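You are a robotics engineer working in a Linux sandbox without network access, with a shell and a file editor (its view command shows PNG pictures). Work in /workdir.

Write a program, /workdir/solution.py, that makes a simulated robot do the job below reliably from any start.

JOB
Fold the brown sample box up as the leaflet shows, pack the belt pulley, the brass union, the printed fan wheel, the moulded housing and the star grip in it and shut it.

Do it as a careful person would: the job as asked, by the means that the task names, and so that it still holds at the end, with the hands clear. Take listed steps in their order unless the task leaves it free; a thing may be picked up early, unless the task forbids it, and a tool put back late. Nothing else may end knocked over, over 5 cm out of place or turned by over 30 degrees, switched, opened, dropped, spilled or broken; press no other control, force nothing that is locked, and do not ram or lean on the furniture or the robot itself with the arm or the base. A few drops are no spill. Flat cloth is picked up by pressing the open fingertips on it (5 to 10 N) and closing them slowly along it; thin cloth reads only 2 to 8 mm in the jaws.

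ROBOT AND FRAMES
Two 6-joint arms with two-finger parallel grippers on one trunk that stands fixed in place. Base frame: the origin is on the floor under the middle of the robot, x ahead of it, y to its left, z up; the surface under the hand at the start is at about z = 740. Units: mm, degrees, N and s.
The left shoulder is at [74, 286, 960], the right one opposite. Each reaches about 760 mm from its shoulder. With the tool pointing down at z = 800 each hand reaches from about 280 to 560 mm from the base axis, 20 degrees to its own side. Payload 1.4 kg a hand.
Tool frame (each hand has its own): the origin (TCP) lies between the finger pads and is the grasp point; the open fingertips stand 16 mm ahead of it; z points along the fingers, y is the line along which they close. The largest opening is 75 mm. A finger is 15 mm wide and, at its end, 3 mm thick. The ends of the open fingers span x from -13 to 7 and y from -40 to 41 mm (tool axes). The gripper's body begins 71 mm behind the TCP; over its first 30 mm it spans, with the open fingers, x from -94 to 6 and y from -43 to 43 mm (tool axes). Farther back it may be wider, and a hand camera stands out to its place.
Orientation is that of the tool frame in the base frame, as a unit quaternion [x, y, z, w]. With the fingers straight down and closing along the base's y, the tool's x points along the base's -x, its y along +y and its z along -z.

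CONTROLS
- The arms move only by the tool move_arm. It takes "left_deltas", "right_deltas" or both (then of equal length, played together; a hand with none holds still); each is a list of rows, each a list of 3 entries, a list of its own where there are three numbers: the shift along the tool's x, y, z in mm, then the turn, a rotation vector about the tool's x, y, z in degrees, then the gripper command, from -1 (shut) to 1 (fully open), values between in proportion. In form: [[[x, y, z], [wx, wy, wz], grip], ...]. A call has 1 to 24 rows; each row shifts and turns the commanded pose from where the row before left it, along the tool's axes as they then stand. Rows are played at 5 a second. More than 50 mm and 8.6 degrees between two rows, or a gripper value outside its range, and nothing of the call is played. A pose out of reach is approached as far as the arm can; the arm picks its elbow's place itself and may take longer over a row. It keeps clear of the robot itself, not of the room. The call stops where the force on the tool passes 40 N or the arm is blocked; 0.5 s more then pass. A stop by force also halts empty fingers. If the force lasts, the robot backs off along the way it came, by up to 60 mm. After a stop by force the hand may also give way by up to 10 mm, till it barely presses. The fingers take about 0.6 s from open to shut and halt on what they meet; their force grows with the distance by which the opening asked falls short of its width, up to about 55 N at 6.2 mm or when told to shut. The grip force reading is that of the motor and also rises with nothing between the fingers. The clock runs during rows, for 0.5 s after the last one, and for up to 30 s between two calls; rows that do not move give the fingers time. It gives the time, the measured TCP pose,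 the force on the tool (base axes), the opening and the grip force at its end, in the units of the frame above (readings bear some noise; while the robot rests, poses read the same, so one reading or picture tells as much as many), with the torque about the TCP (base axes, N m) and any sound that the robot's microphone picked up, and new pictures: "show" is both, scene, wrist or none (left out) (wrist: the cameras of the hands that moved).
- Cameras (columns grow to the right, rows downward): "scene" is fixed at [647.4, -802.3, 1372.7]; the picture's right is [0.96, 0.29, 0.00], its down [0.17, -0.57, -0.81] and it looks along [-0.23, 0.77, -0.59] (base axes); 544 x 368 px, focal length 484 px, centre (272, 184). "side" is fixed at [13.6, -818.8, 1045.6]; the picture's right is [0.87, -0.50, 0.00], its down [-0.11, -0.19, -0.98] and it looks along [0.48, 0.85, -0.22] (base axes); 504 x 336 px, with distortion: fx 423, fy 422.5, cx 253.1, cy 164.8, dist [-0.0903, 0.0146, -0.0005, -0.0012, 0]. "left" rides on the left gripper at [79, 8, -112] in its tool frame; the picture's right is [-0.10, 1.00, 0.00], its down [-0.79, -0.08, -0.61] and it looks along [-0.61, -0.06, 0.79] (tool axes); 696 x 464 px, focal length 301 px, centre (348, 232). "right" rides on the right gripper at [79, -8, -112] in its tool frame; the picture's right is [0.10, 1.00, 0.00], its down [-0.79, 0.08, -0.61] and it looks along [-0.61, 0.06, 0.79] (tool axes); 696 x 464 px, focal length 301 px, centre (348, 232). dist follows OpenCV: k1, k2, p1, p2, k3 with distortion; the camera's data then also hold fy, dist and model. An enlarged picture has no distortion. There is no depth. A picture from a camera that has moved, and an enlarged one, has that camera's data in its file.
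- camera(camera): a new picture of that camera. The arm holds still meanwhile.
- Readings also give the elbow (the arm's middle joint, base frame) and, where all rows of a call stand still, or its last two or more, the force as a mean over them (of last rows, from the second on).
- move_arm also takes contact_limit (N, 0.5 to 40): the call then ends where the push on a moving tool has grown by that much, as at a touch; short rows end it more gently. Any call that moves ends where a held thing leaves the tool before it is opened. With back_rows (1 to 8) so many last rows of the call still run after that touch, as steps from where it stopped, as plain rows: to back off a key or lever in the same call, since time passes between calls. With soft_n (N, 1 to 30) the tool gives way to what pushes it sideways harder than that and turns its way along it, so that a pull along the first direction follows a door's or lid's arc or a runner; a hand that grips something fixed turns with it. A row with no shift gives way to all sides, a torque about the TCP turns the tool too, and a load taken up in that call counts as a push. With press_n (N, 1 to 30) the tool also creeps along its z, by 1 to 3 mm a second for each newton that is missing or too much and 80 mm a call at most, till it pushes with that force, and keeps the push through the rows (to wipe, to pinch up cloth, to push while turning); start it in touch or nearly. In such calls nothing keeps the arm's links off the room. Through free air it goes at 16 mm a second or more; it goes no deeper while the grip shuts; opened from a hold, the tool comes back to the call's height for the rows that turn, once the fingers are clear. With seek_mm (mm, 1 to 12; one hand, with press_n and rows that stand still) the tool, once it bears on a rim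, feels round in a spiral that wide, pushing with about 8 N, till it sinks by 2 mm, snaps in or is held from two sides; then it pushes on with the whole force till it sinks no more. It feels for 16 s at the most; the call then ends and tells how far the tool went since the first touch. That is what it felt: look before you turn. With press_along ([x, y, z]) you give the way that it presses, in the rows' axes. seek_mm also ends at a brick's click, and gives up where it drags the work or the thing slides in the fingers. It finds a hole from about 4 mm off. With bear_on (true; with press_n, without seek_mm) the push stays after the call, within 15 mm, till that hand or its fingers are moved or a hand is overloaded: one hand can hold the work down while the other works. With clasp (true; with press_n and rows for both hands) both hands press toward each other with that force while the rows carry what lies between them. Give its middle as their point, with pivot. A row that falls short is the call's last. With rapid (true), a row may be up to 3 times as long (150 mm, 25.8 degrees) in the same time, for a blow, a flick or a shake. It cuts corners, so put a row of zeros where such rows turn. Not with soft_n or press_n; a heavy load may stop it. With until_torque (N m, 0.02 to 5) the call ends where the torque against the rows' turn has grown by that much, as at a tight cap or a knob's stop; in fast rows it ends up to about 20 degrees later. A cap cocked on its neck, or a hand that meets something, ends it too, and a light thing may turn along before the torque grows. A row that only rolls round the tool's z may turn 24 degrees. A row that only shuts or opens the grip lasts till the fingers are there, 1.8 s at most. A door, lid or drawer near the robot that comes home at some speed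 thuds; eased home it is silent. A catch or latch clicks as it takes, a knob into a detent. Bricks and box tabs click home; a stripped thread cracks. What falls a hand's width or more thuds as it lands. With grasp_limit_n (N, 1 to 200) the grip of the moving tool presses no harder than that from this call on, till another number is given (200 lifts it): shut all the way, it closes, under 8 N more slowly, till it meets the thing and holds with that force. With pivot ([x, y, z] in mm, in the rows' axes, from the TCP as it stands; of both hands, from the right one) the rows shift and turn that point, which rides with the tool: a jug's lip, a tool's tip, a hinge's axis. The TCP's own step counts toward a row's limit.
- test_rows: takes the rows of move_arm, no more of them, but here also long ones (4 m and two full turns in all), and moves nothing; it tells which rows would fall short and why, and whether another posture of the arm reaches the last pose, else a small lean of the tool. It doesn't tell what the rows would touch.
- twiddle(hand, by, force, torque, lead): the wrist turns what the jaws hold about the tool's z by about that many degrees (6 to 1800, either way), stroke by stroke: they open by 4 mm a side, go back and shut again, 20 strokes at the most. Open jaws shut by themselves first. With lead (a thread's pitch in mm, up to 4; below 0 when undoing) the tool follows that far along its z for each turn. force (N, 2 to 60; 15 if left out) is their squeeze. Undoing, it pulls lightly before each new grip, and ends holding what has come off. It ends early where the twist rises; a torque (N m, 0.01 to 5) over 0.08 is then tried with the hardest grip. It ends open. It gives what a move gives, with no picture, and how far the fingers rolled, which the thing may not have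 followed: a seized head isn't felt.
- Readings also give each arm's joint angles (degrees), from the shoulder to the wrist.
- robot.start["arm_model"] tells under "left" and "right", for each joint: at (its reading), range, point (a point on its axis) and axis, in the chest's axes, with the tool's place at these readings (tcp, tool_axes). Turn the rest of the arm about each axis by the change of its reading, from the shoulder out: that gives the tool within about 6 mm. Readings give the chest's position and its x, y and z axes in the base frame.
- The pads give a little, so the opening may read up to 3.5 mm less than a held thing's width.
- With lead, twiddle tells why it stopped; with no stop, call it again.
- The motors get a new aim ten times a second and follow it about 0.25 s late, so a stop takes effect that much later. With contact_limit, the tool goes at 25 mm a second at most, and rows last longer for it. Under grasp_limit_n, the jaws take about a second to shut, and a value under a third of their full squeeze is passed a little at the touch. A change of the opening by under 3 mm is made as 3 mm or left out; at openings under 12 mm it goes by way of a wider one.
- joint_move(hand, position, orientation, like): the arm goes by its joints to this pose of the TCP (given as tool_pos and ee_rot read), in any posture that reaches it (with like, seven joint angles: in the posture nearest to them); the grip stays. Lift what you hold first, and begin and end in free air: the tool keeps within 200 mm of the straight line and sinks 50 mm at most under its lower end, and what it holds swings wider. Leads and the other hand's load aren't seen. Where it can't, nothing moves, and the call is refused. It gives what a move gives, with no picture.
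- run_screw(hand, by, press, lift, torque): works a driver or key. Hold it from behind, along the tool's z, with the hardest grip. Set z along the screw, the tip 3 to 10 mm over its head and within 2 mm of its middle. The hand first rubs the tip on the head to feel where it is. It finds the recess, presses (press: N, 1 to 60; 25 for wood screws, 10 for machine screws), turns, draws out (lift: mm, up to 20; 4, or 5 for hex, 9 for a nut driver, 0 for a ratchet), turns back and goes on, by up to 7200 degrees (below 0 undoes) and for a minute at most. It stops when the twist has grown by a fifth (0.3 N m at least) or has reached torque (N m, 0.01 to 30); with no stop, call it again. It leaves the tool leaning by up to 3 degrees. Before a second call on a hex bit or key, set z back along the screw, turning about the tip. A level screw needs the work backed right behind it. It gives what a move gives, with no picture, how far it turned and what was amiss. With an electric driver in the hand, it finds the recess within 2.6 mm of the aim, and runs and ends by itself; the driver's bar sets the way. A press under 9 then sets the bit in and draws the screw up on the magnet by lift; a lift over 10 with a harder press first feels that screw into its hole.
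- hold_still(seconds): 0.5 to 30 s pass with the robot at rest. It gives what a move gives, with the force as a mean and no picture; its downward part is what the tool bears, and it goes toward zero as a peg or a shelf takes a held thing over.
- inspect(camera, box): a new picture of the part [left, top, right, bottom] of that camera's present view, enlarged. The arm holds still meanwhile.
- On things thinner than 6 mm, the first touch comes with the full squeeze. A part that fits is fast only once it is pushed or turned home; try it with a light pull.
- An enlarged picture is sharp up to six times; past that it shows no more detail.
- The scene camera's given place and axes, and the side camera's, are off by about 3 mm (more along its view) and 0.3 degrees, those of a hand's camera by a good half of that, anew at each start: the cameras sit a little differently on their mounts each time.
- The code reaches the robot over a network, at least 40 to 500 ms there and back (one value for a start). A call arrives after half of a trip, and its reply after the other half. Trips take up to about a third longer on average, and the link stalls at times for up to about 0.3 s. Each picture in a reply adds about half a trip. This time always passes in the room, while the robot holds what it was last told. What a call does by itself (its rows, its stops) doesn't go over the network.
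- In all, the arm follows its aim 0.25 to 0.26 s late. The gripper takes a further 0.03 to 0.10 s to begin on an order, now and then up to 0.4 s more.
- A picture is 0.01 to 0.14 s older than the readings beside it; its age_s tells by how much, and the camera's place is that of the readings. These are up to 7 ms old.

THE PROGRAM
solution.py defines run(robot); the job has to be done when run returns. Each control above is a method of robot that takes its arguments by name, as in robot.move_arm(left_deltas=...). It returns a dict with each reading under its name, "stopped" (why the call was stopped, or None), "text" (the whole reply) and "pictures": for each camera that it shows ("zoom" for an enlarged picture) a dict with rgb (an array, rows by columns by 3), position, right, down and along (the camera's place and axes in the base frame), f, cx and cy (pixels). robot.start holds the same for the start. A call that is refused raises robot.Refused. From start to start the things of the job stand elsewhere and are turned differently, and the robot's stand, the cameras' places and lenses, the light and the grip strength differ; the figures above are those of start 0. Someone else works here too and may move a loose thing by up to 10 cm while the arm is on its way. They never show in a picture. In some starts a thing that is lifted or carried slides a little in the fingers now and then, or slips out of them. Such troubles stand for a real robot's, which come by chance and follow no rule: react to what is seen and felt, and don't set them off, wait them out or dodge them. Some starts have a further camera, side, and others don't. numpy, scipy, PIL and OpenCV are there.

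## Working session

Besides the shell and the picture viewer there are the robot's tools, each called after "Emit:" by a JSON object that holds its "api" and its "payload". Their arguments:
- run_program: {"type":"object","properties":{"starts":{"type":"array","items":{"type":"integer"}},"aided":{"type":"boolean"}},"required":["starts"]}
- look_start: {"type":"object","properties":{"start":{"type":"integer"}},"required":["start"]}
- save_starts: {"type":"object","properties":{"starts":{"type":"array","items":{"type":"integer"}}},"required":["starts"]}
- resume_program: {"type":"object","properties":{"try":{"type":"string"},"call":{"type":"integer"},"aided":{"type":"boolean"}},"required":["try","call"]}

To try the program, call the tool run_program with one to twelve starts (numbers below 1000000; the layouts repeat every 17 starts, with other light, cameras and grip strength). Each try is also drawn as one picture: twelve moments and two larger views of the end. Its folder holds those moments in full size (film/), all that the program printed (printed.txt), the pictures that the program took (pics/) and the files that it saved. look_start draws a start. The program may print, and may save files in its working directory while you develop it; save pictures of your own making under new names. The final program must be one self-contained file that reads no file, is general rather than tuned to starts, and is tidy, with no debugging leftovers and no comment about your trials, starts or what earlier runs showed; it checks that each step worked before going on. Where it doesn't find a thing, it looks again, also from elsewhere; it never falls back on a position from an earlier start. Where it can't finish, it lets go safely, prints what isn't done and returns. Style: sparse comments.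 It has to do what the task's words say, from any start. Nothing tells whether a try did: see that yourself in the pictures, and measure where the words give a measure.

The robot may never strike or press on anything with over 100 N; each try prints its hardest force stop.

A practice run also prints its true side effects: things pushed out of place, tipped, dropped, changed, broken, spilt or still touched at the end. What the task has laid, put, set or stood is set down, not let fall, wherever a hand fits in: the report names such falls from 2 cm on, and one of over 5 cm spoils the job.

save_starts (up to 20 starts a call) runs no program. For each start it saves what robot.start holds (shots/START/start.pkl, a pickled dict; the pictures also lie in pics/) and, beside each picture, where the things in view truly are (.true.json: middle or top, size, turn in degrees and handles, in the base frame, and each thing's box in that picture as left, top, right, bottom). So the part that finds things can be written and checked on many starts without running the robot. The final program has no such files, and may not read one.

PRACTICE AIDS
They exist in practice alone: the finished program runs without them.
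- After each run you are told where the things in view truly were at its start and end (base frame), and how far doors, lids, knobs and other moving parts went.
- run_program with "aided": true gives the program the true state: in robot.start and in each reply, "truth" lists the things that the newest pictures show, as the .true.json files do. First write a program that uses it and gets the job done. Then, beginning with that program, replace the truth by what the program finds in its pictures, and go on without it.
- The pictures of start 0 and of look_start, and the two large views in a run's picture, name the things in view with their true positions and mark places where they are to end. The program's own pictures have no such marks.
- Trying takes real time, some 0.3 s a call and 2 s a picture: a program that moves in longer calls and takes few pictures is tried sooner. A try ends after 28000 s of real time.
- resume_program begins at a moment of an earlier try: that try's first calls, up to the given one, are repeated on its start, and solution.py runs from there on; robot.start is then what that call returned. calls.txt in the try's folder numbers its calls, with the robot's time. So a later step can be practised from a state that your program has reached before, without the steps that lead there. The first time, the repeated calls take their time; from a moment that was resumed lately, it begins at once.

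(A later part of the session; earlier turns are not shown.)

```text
truly, at the start (base frame, mm): brown sample box middle [392.0, -5.0, 741.0], turned -97.0 degrees; belt pulley middle [305.0, 289.0, 748.0], turned -92.0 degrees; brown sample box inside top [394.0, -6.0, 743.0], turned -97.0 degrees; brass union middle [390.0, 301.0, 749.0], turned -5.0 degrees; printed fan wheel middle [242.0, -178.0, 749.0], turned -111.0 degrees; moulded housing middle [408.0, -207.0, 748.0], turned 101.0 degrees; star grip middle [349.0, -298.0, 749.0], turned -94.0 degrees; brown sample box left front ear middle [313.0, 120.0, 741.0], turned to -0.0 degrees (shut 90.0, open 0.0); brown sample box left side middle [407.0, 108.0, 741.0], turned to 0.0 degrees (shut 90.0, open 0.0); brown sample box front wall middle [301.0, 6.0, 741.0], turned to -0.0 degrees (shut 90.0, open 0.0); brown sample box wall top middle [276.0, 9.0, 741.0], turned to -0.0 degrees (shut 90.0, open 0.0); brown sample box inner wall middle [250.0, 13.0, 741.0], turned to 0.0 degrees (shut 90.0, open 0.0); brown sample box right front ear middle [284.0, -107.0, 741.0], turned to -0.0 degrees (shut 90.0, open 0.0); brown sample box right side middle [378.0, -119.0, 741.0], turned to 0.0 degrees (shut 90.0, open 0.0); brown sample box left back ear middle [497.0, 96.0, 741.0], turned to 0.0 degrees (shut 90.0, open 0.0); brown sample box right back ear middle [468.0, -130.0, 741.0], turned to 0.0 degrees (shut 90.0, open 0.0)
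truly, at the end (base frame, mm): brown sample box middle [354.0, 1.0, 741.0], turned -91.0 degrees; belt pulley middle [381.0, 27.0, 751.0], turned 111.0 degrees; brown sample box inside top [356.0, 1.0, 743.0], turned -91.0 degrees; brass union middle [327.0, 46.0, 752.0], turned -91.0 degrees; printed fan wheel middle [327.0, -47.0, 752.0], turned 10.0 degrees; moulded housing middle [340.0, -4.0, 751.0], turned -91.0 degrees; star grip middle [387.0, -25.0, 752.0], turned 35.0 degrees; brown sample box right side middle [352.0, -90.0, 764.0], turned to 90.3 degrees (shut 90.0, open 0.0); brown sample box left side middle [355.0, 93.0, 764.0], turned to 89.8 degrees (shut 90.0, open 0.0); brown sample box right lid wing middle [358.0, -83.0, 766.0], turned to 98.7 degrees (shut 90.0, open 0.0); brown sample box left lid wing middle [360.0, 84.0, 767.0], turned to 103.2 degrees (shut 90.0, open 0.0); brown sample box right front ear middle [287.0, -61.0, 764.0], turned to 89.6 degrees (shut 90.0, open 0.0); brown sample box left front ear middle [289.0, 65.0, 764.0], turned to 89.6 degrees (shut 90.0, open 0.0); brown sample box right back ear middle [419.0, -66.0, 764.0], turned to 89.4 degrees (shut 90.0, open 0.0); brown sample box left back ear middle [421.0, 66.0, 764.0], turned to 89.4 degrees (shut 90.0, open 0.0); brown sample box wall top middle [288.0, 2.0, 787.0], turned to 84.4 degrees (shut 90.0, open 0.0)
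truly, parts that move: brown sample box left front ear turns from 90 (shut) to 0 (open) degrees: -0 at the start, -2 to 118.4 on the way, 89.6 at the end; brown sample box left side turns from 90 (shut) to 0 (open) degrees: 0 at the start, -0.1 to 135.4 on the way, 89.8 at the end; brown sample box front wall turns from 90 (shut) to 0 (open) degrees: -0 at the start, -0.1 to 90.7 on the way, 89.4 at the end; brown sample box wall top turns from 90 (shut) to 0 (open) degrees: -0 at the start, -0 to 96.2 on the way, 84.4 at the end; brown sample box inner wall turns from 90 (shut) to 0 (open) degrees: 0 at the start, 0 to 107.8 on the way, 94.7 at the end; brown sample box right front ear turns from 90 (shut) to 0 (open) degrees: -0 at the start, -2.5 to 113.3 on the way, 89.6 at the end; brown sample box right side turns from 90 (shut) to 0 (open) degrees: 0 at the start, -0.1 to 135.7 on the way, 90.3 at the end; brown sample box left back ear turns from 90 (shut) to 0 (open) degrees: 0 at the start, -2 to 171 on the way, 89.4 at the end
The box is folded, packed and shut.

start 5109: the program ran to its end; ended at 785 s after 274 calls; force stops 0; side effects: none; picture: runs/101_start5109/film.png
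truly, at the start (base frame, mm): brown sample box middle [443.0, -13.0, 741.0], turned -117.0 degrees; belt pulley middle [338.0, 215.0, 748.0], turned -118.0 degrees; brown sample box inside top [444.0, -14.0, 743.0], turned -117.0 degrees; brass union middle [473.0, 261.0, 749.0], turned 2.0 degrees; printed fan wheel middle [318.0, -198.0, 749.0], turned -75.0 degrees; moulded housing middle [461.0, -244.0, 748.0], turned 85.0 degrees; star grip middle [395.0, -344.0, 749.0], turned -124.0 degrees; brown sample box inner wall middle [315.0, 51.0, 741.0], turned to 0.0 degrees (shut 90.0, open 0.0); brown sample box wall top middle [338.0, 40.0, 741.0], turned to -0.0 degrees (shut 90.0, open 0.0); brown sample box right side middle [392.0, -115.0, 741.0], turned to 0.0 degrees (shut 90.0, open 0.0); brown sample box front wall middle [361.0, 28.0, 741.0], turned to -0.0 degrees (shut 90.0, open 0.0); brown sample box right front ear middle [307.0, -73.0, 741.0], turned to -0.0 degrees (shut 90.0, open 0.0); brown sample box right back ear middle [473.0, -156.0, 741.0], turned to 0.0 degrees (shut 90.0, open 0.0); brown sample box left front ear middle [410.0, 131.0, 741.0], turned to -0.0 degrees (shut 90.0, open 0.0); brown sample box right lid wing middle [558.0, -187.0, 741.0], turned to 0.0 degrees (shut 90.0, open 0.0); brown sample box back wall middle [525.0, -54.0, 741.0], turned to -0.0 degrees (shut 90.0, open 0.0)
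truly, at the end (base frame, mm): brown sample box middle [347.0, -2.0, 741.0], turned -90.0 degrees; belt pulley middle [322.0, 42.0, 751.0], turned 127.0 degrees; brown sample box inside top [349.0, -2.0, 743.0], turned -90.0 degrees; brass union middle [377.0, 24.0, 752.0], turned -91.0 degrees; printed fan wheel middle [321.0, -48.0, 752.0], turned -1.0 degrees; moulded housing middle [377.0, -31.0, 751.0], turned -91.0 degrees; star grip middle [332.0, -4.0, 752.0], turned 71.0 degrees; brown sample box right side middle [347.0, -94.0, 764.0], turned to 90.1 degrees (shut 90.0, open 0.0); brown sample box right lid wing middle [351.0, -87.0, 768.0], turned to 98.9 degrees (shut 90.0, open 0.0); brown sample box left side middle [347.0, 89.0, 764.0], turned to 89.5 degrees (shut 90.0, open 0.0); brown sample box left lid wing middle [352.0, 81.0, 769.0], turned to 103.3 degrees (shut 90.0, open 0.0); brown sample box right front ear middle [281.0, -65.0, 764.0], turned to 89.6 degrees (shut 90.0, open 0.0); brown sample box left front ear middle [281.0, 61.0, 764.0], turned to 89.6 degrees (shut 90.0, open 0.0); brown sample box right back ear middle [413.0, -68.0, 764.0], turned to 89.4 degrees (shut 90.0, open 0.0); brown sample box left back ear middle [413.0, 64.0, 764.0], turned to 89.4 degrees (shut 90.0, open 0.0); brown sample box wall top middle [281.0, -2.0, 787.0], turned to 84.2 degrees (shut 90.0, open 0.0)
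truly, parts that move: brown sample box inner wall turns from 90 (shut) to 0 (open) degrees: 0 at the start, 0 to 107.5 on the way, 94.9 at the end; brown sample box wall top turns from 90 (shut) to 0 (open) degrees: -0 at the start, -0.1 to 96 on the way, 84.2 at the end; brown sample box right side turns from 90 (shut) to 0 (open) degrees: 0 at the start, -0.1 to 135.6 on the way, 90.1 at the end; brown sample box front wall turns from 90 (shut) to 0 (open) degrees: -0 at the start, -0.1 to 90.7 on the way, 89.4 at the end; brown sample box right front ear turns from 90 (shut) to 0 (open) degrees: -0 at the start, -2.2 to 113.1 on the way, 89.6 at the end; brown sample box right back ear turns from 90 (shut) to 0 (open) degrees: 0 at the start, -2.2 to 172 on the way, 89.4 at the end; brown sample box left front ear turns from 90 (shut) to 0 (open) degrees: -0 at the start, -2.8 to 119.9 on the way, 89.6 at the end; brown sample box right lid wing turns from 90 (shut) to 0 (open) degrees: 0 at the start, 0 to 172 on the way, 98.9 at the end
The box is folded, packed and shut.

start 5110: the program ran to its end; ended at 784 s after 266 calls; force stops 0; side effects: none; picture: runs/101_start5110/film.png
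truly, at the start (base frame, mm): brown sample box middle [326.0, 14.0, 741.0], turned -117.0 degrees; belt pulley middle [267.0, 270.0, 748.0], turned -84.0 degrees; brown sample box inside top [328.0, 13.0, 743.0], turned -117.0 degrees; brass union middle [421.0, 280.0, 749.0], turned -29.0 degrees; printed fan wheel middle [274.0, -223.0, 749.0], turned -80.0 degrees; moulded housing middle [348.0, -210.0, 748.0], turned 78.0 degrees; star grip middle [343.0, -292.0, 749.0], turned -113.0 degrees; brown sample box right side middle [274.0, -88.0, 741.0], turned to 0.0 degrees (shut 90.0, open 0.0); brown sample box right back ear middle [355.0, -129.0, 741.0], turned to 0.0 degrees (shut 90.0, open 0.0); brown sample box left front ear middle [295.0, 158.0, 741.0], turned to -0.0 degrees (shut 90.0, open 0.0); brown sample box left side middle [379.0, 115.0, 741.0], turned to 0.0 degrees (shut 90.0, open 0.0); brown sample box right front ear middle [190.0, -44.0, 741.0], turned to -0.0 degrees (shut 90.0, open 0.0); brown sample box front wall middle [245.0, 56.0, 741.0], turned to -0.0 degrees (shut 90.0, open 0.0); brown sample box back wall middle [408.0, -29.0, 741.0], turned to -0.0 degrees (shut 90.0, open 0.0); brown sample box wall top middle [222.0, 68.0, 741.0], turned to -0.0 degrees (shut 90.0, open 0.0); brown sample box right lid wing middle [439.0, -162.0, 741.0], turned to 0.0 degrees (shut 90.0, open 0.0)
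truly, at the end (base frame, mm): brown sample box middle [330.0, -2.0, 741.0], turned -91.0 degrees; belt pulley middle [307.0, 45.0, 751.0], turned 139.0 degrees; brown sample box inside top [332.0, -2.0, 743.0], turned -91.0 degrees; brass union middle [362.0, 25.0, 752.0], turned 150.0 degrees; printed fan wheel middle [306.0, -46.0, 752.0], turned 13.0 degrees; moulded housing middle [318.0, -4.0, 751.0], turned -91.0 degrees; star grip middle [361.0, -28.0, 752.0], turned 71.0 degrees; brown sample box right side middle [328.0, -93.0, 764.0], turned to 89.8 degrees (shut 90.0, open 0.0); brown sample box left side middle [332.0, 90.0, 764.0], turned to 90.3 degrees (shut 90.0, open 0.0); brown sample box right lid wing middle [333.0, -86.0, 766.0], turned to 98.2 degrees (shut 90.0, open 0.0); brown sample box left lid wing middle [337.0, 81.0, 767.0], turned to 103.2 degrees (shut 90.0, open 0.0); brown sample box right front ear middle [263.0, -63.0, 764.0], turned to 89.6 degrees (shut 90.0, open 0.0); brown sample box left front ear middle [266.0, 63.0, 764.0], turned to 89.6 degrees (shut 90.0, open 0.0); brown sample box right back ear middle [395.0, -69.0, 764.0], turned to 89.4 degrees (shut 90.0, open 0.0); brown sample box left back ear middle [398.0, 63.0, 764.0], turned to 89.4 degrees (shut 90.0, open 0.0); brown sample box wall top middle [264.0, 0.0, 787.0], turned to 86.4 degrees (shut 90.0, open 0.0)
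truly, parts that move: brown sample box right side turns from 90 (shut) to 0 (open) degrees: 0 at the start, -0.1 to 136.3 on the way, 89.8 at the end; brown sample box right back ear turns from 90 (shut) to 0 (open) degrees: 0 at the start, -3.6 to 170.9 on the way, 89.4 at the end; brown sample box left front ear turns from 90 (shut) to 0 (open) degrees: -0 at the start, -4.8 to 114.8 on the way, 89.6 at the end; brown sample box left side turns from 90 (shut) to 0 (open) degrees: 0 at the start, -0.1 to 136.9 on the way, 90.3 at the end; brown sample box right front ear turns from 90 (shut) to 0 (open) degrees: -0 at the start, -3.6 to 113.4 on the way, 89.6 at the end; brown sample box front wall turns from 90 (shut) to 0 (open) degrees: -0 at the start, -0.1 to 90.7 on the way, 89.4 at the end; brown sample box back wall turns from 90 (shut) to 0 (open) degrees: -0 at the start, -0.8 to 38.6 on the way, 28.5 at the end; brown sample box wall top turns from 90 (shut) to 0 (open) degrees: -0 at the start, -0.1 to 97.5 on the way, 86.4 at the end
The box is folded, packed and shut.

start 5111: the program ran to its end; ended at 931 s after 281 calls; force stops 0; side effects: none; picture: runs/101_start5111/film.png
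truly, at the start (base frame, mm): brown sample box middle [468.0, -31.0, 741.0], turned -125.0 degrees; belt pulley middle [357.0, 247.0, 748.0], turned -105.0 degrees; brown sample box inside top [470.0, -32.0, 743.0], turned -125.0 degrees; brass union middle [495.0, 242.0, 749.0], turned 10.0 degrees; printed fan wheel middle [347.0, -205.0, 749.0], turned -81.0 degrees; moulded housing middle [489.0, -260.0, 748.0], turned 79.0 degrees; star grip middle [414.0, -308.0, 749.0], turned -80.0 degrees; brown sample box inner wall middle [351.0, 50.0, 741.0], turned to 0.0 degrees (shut 90.0, open 0.0); brown sample box wall top middle [372.0, 35.0, 741.0], turned to -0.0 degrees (shut 90.0, open 0.0); brown sample box front wall middle [393.0, 21.0, 741.0], turned to -0.0 degrees (shut 90.0, open 0.0); brown sample box left front ear middle [455.0, 116.0, 741.0], turned to -0.0 degrees (shut 90.0, open 0.0); brown sample box right front ear middle [326.0, -72.0, 741.0], turned to -0.0 degrees (shut 90.0, open 0.0); brown sample box left side middle [533.0, 63.0, 741.0], turned to 0.0 degrees (shut 90.0, open 0.0); brown sample box right side middle [404.0, -125.0, 741.0], turned to 0.0 degrees (shut 90.0, open 0.0); brown sample box back wall middle [544.0, -83.0, 741.0], turned to -0.0 degrees (shut 90.0, open 0.0); brown sample box left back ear middle [608.0, 11.0, 741.0], turned to 0.0 degrees (shut 90.0, open 0.0)
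truly, at the end (base frame, mm): brown sample box middle [359.0, -3.0, 741.0], turned -92.0 degrees; belt pulley middle [335.0, 42.0, 751.0], turned 129.0 degrees; brown sample box inside top [361.0, -3.0, 743.0], turned -92.0 degrees; brass union middle [389.0, 22.0, 752.0], turned -152.0 degrees; printed fan wheel middle [330.0, -55.0, 752.0], turned 82.0 degrees; moulded housing middle [342.0, -7.0, 751.0], turned -92.0 degrees; star grip middle [387.0, -34.0, 752.0], turned 115.0 degrees; brown sample box left side middle [362.0, 89.0, 764.0], turned to 89.5 degrees (shut 90.0, open 0.0); brown sample box right side middle [357.0, -94.0, 764.0], turned to 91.0 degrees (shut 90.0, open 0.0); brown sample box right lid wing middle [362.0, -87.0, 768.0], turned to 99.2 degrees (shut 90.0, open 0.0); brown sample box left lid wing middle [366.0, 80.0, 768.0], turned to 103.3 degrees (shut 90.0, open 0.0); brown sample box left front ear middle [295.0, 62.0, 764.0], turned to 89.6 degrees (shut 90.0, open 0.0); brown sample box right front ear middle [292.0, -64.0, 764.0], turned to 89.6 degrees (shut 90.0, open 0.0); brown sample box right back ear middle [423.0, -70.0, 763.0], turned to 89.4 degrees (shut 90.0, open 0.0); brown sample box left back ear middle [427.0, 62.0, 764.0], turned to 89.4 degrees (shut 90.0, open 0.0); brown sample box wall top middle [293.0, -1.0, 787.0], turned to 86.3 degrees (shut 90.0, open 0.0)
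truly, parts that move: brown sample box inner wall turns from 90 (shut) to 0 (open) degrees: 0 at the start, 0 to 108.5 on the way, 92.8 at the end; brown sample box wall top turns from 90 (shut) to 0 (open) degrees: -0 at the start, -0 to 96.3 on the way, 86.3 at the end; brown sample box front wall turns from 90 (shut) to 0 (open) degrees: -0 at the start, -0.1 to 90.7 on the way, 89.4 at the end; brown sample box left front ear turns from 90 (shut) to 0 (open) degrees: -0 at the start, -1.4 to 116.7 on the way, 89.6 at the end; brown sample box right front ear turns from 90 (shut) to 0 (open) degrees: -0 at the start, -3.7 to 113.2 on the way, 89.6 at the end; brown sample box left side turns from 90 (shut) to 0 (open) degrees: 0 at the start, -0.1 to 135 on the way, 89.5 at the end; brown sample box right side turns from 90 (shut) to 0 (open) degrees: 0 at the start, -0.1 to 136.3 on the way, 91 at the end; brown sample box back wall turns from 90 (shut) to 0 (open) degrees: -0 at the start, -0.7 to 40 on the way, 28.7 at the end
The box is folded, packed and shut.
```

View /workdir/runs/101_start5100/film.png

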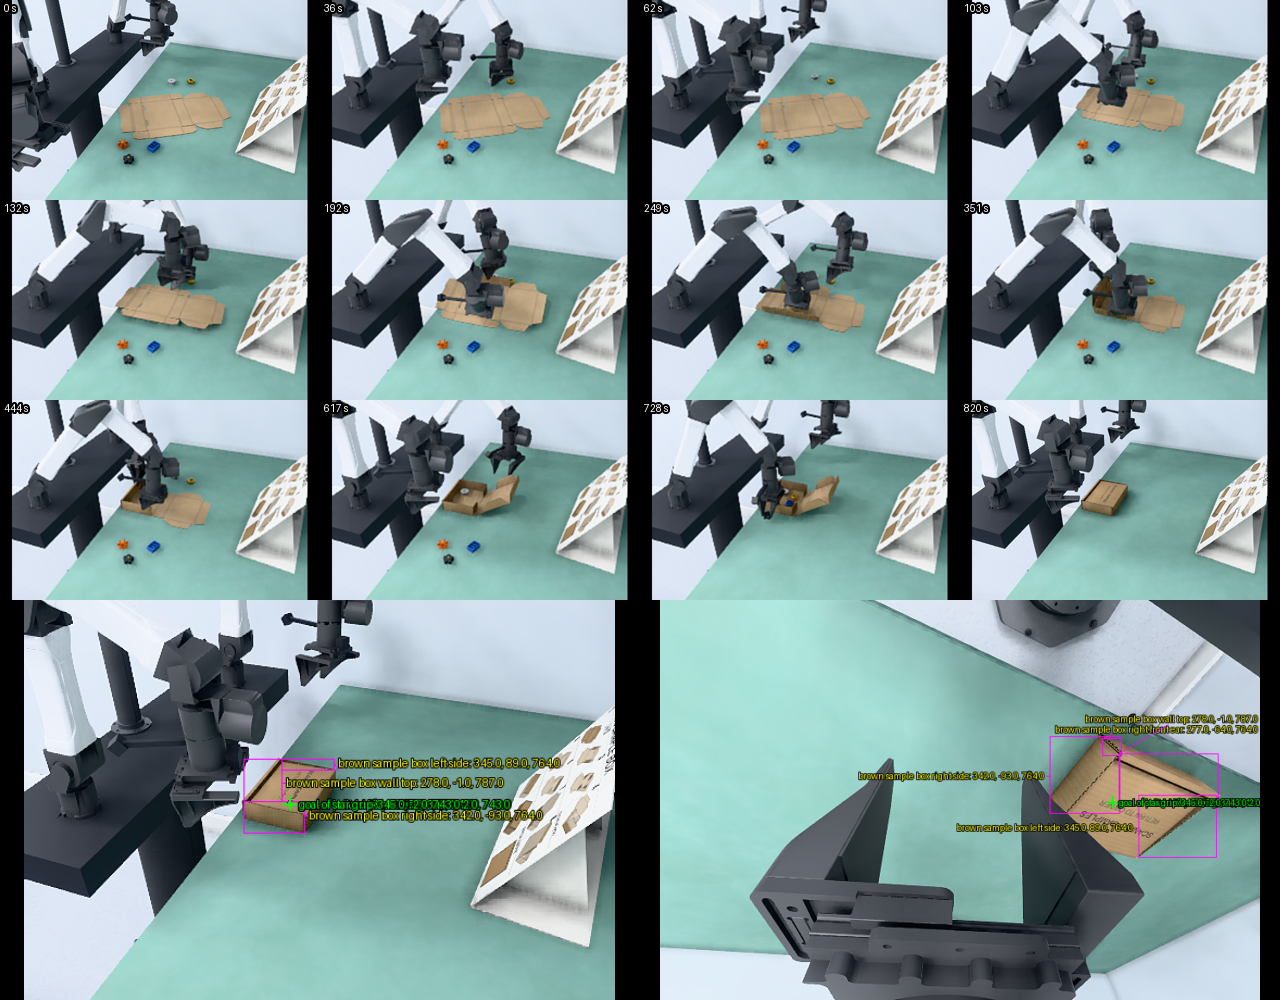

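```bash
cd /workdir && ls runs/101_start5100 runs/101_start5100/film | head -40; for d in runs/101_start51*; do echo "$d: $(cat $d/printed.txt | tr '\n' '|' | cut -c1-400)"; done; cat dev/sheet.py
```

```text
runs/101_start5100:
calls.txt
film
film.png
pics
printed.txt
solution.py

runs/101_start5100/film:
00_0s.png
01_36s.png
02_62s.png
03_103s.png
04_132s.png
05_192s.png
06_249s.png
07_351s.png
08_444s.png
09_617s.png
10_728s.png
11_820s.png
runs/101_start5100: The box is folded, packed and shut.|
runs/101_start5101: The box is folded, packed and shut.|
runs/101_start5102: The box is folded, packed and shut.|
runs/101_start5103: The box is folded, packed and shut.|
runs/101_start5104: The box is folded, packed and shut.|
runs/101_start5105: The box is folded, packed and shut.|
runs/101_start5106: The box is folded, packed and shut.|
runs/101_start5107: The box is folded, packed and shut.|
runs/101_start5108: The box is folded, packed and shut.|
runs/101_start5109: The box is folded, packed and shut.|
runs/101_start5110: The box is folded, packed and shut.|
runs/101_start5111: The box is folded, packed and shut.|
import sys,glob,cv2,numpy as np,os
run=sorted(glob.glob('/workdir/runs/'+(sys.argv[1] if sys.argv[1]!='.' else '')+'*'))[-1];pat=sys.argv[2];sel=sys.argv[3] if len(sys.argv)>3 else ':';cols=int(sys.argv[4]) if len(sys.argv)>4 else 4
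f=sorted(glob.glob(run+'/film/*.png')) if pat=='film' else sorted([x for p in pat.split(',') for x in glob.glob(run+'/pics/*'+p+'*.png')],key=lambda x:int(os.path.basename(x).split('_')[0]))
if sel.startswith('n'): 
    a,b=[int(x) for x in sel[1:].split('-')];f=[x for x in f if a<=int(os.path.basename(x).split('_')[0])<=b]
else: f=eval('f['+sel+']') if ':' in sel else [f[int(i)] for i in sel.split(',')]
w=min(696,1600//cols);h=w*2//3;ims=[]
for x in f:
    im=cv2.resize(cv2.imread(x),(w,h),interpolation=cv2.INTER_AREA);cv2.putText(im,os.path.basename(x)[:-4],(3,15),0,.5,(0,0,255),1);ims.append(im)
while len(ims)%cols: ims.append(ims[0]*0)
cv2.imwrite('/workdir/tmp/a.png',np.vstack([np.hstack(ims[i:i+cols]) for i in range(0,len(ims),cols)]));print(run,len(f))
```

```bash
cd /workdir && cat > tmp/ends.py <<'E'
import sys,glob,cv2,numpy as np
ims=[]
for d in sorted(glob.glob('runs/'+sys.argv[1]+'_start*')):
    im=cv2.imread(d+'/film.png')
    f=sorted(glob.glob(d+'/film/*.png'))[-1]
    a=cv2.imread(f)
    hsv=cv2.cvtColor(a,cv2.COLOR_BGR2HSV)
    m=((hsv[...,0]>8)&(hsv[...,0]<24)&(hsv[...,1]>80)&(hsv[...,2]>50)).astype(np.uint8)
    n,l,s,c=cv2.connectedComponentsWithStats(m)
    k=1+np.argmax(s[1:,4]);x,y=c[k].astype(int)
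    r=int(max(s[k,2],s[k,3])*.9)
    a=cv2.copyMakeBorder(a,r,r,r,r,cv2.BORDER_CONSTANT)
    b=cv2.resize(a[y:y+2*r,x:x+2*r],(380,380),interpolation=cv2.INTER_CUBIC)
    cv2.putText(b,d[-4:],(3,18),0,.6,(0,0,255),2);ims.append(b)
while len(ims)%4: ims.append(ims[0]*0)
cv2.imwrite('tmp/a.png',np.vstack([np.hstack(ims[i:i+4]) for i in range(0,len(ims),4)]))
E
python3 tmp/ends.py 101; ls runs/101_start5100/pics | tail -8
```

```text
337_left.json
337_left.png
337_right.json
337_right.png
338_left.json
338_left.png
338_right.json
338_right.png
```

View /workdir/tmp/a.png

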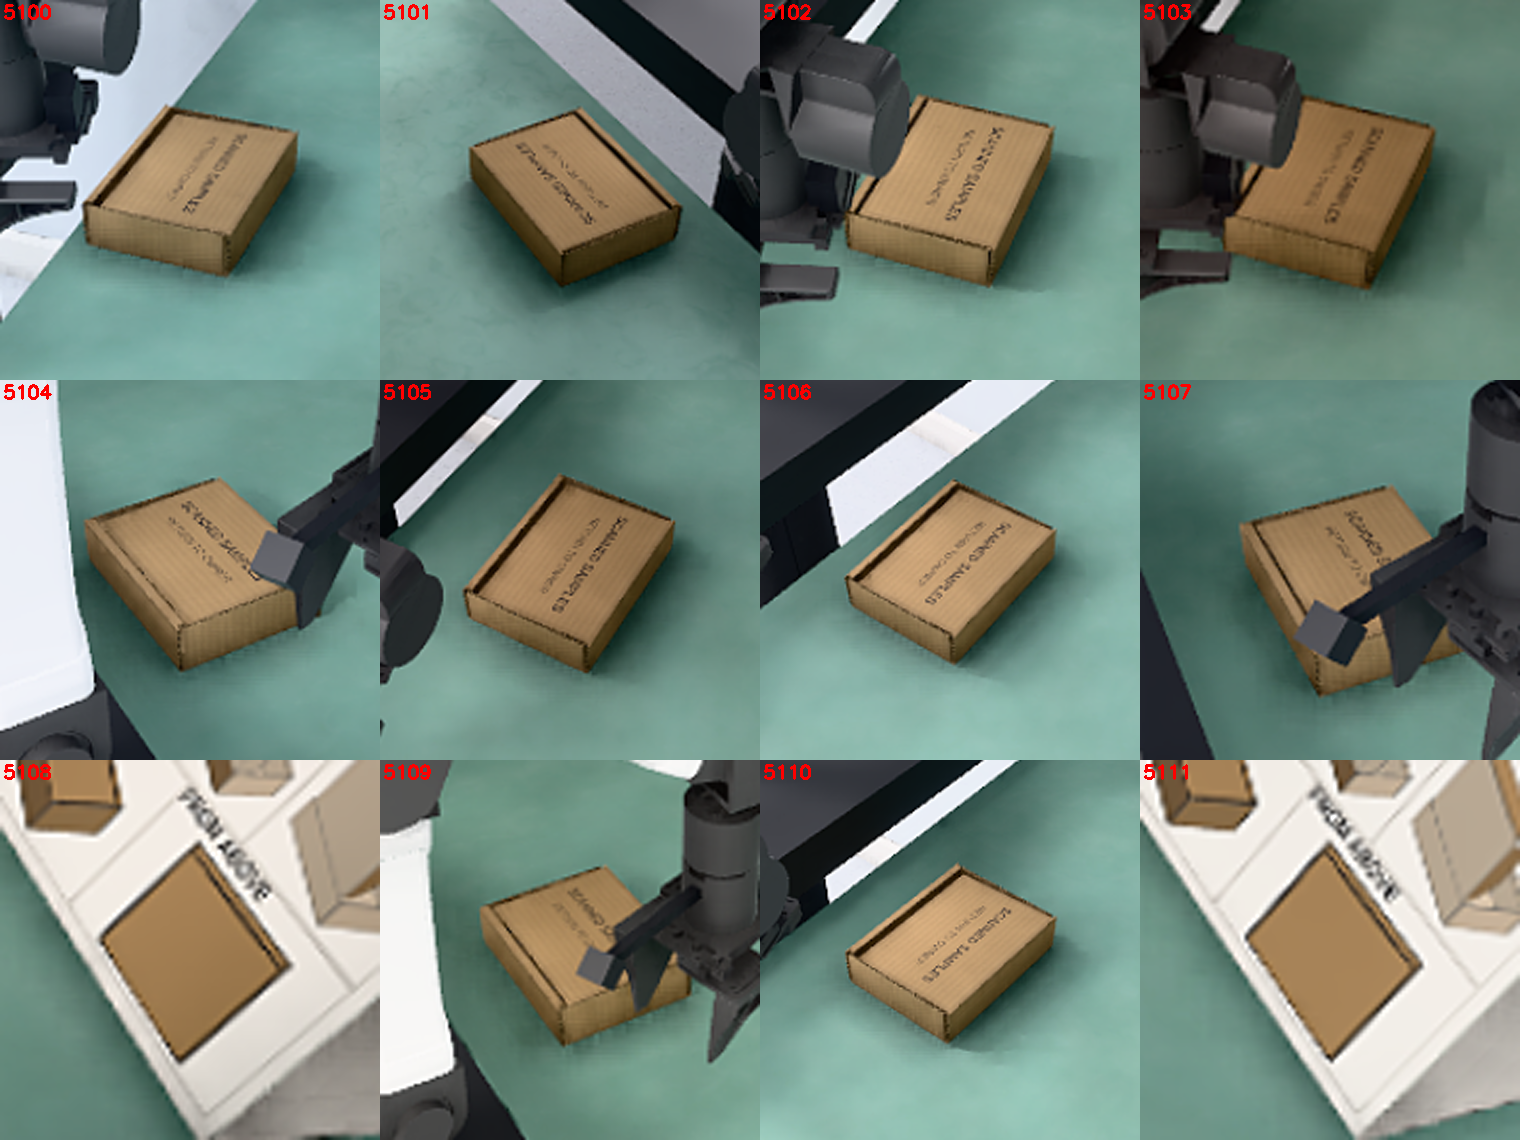

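```bash
cd /workdir && python3 - <<'E'
import cv2,numpy as np
a=[cv2.imread(f'runs/101_start{s}/film.png')[600:] for s in (5108,5111)]
cv2.imwrite('tmp/a.png',np.vstack(a))
E
```

```text
(no output)
```

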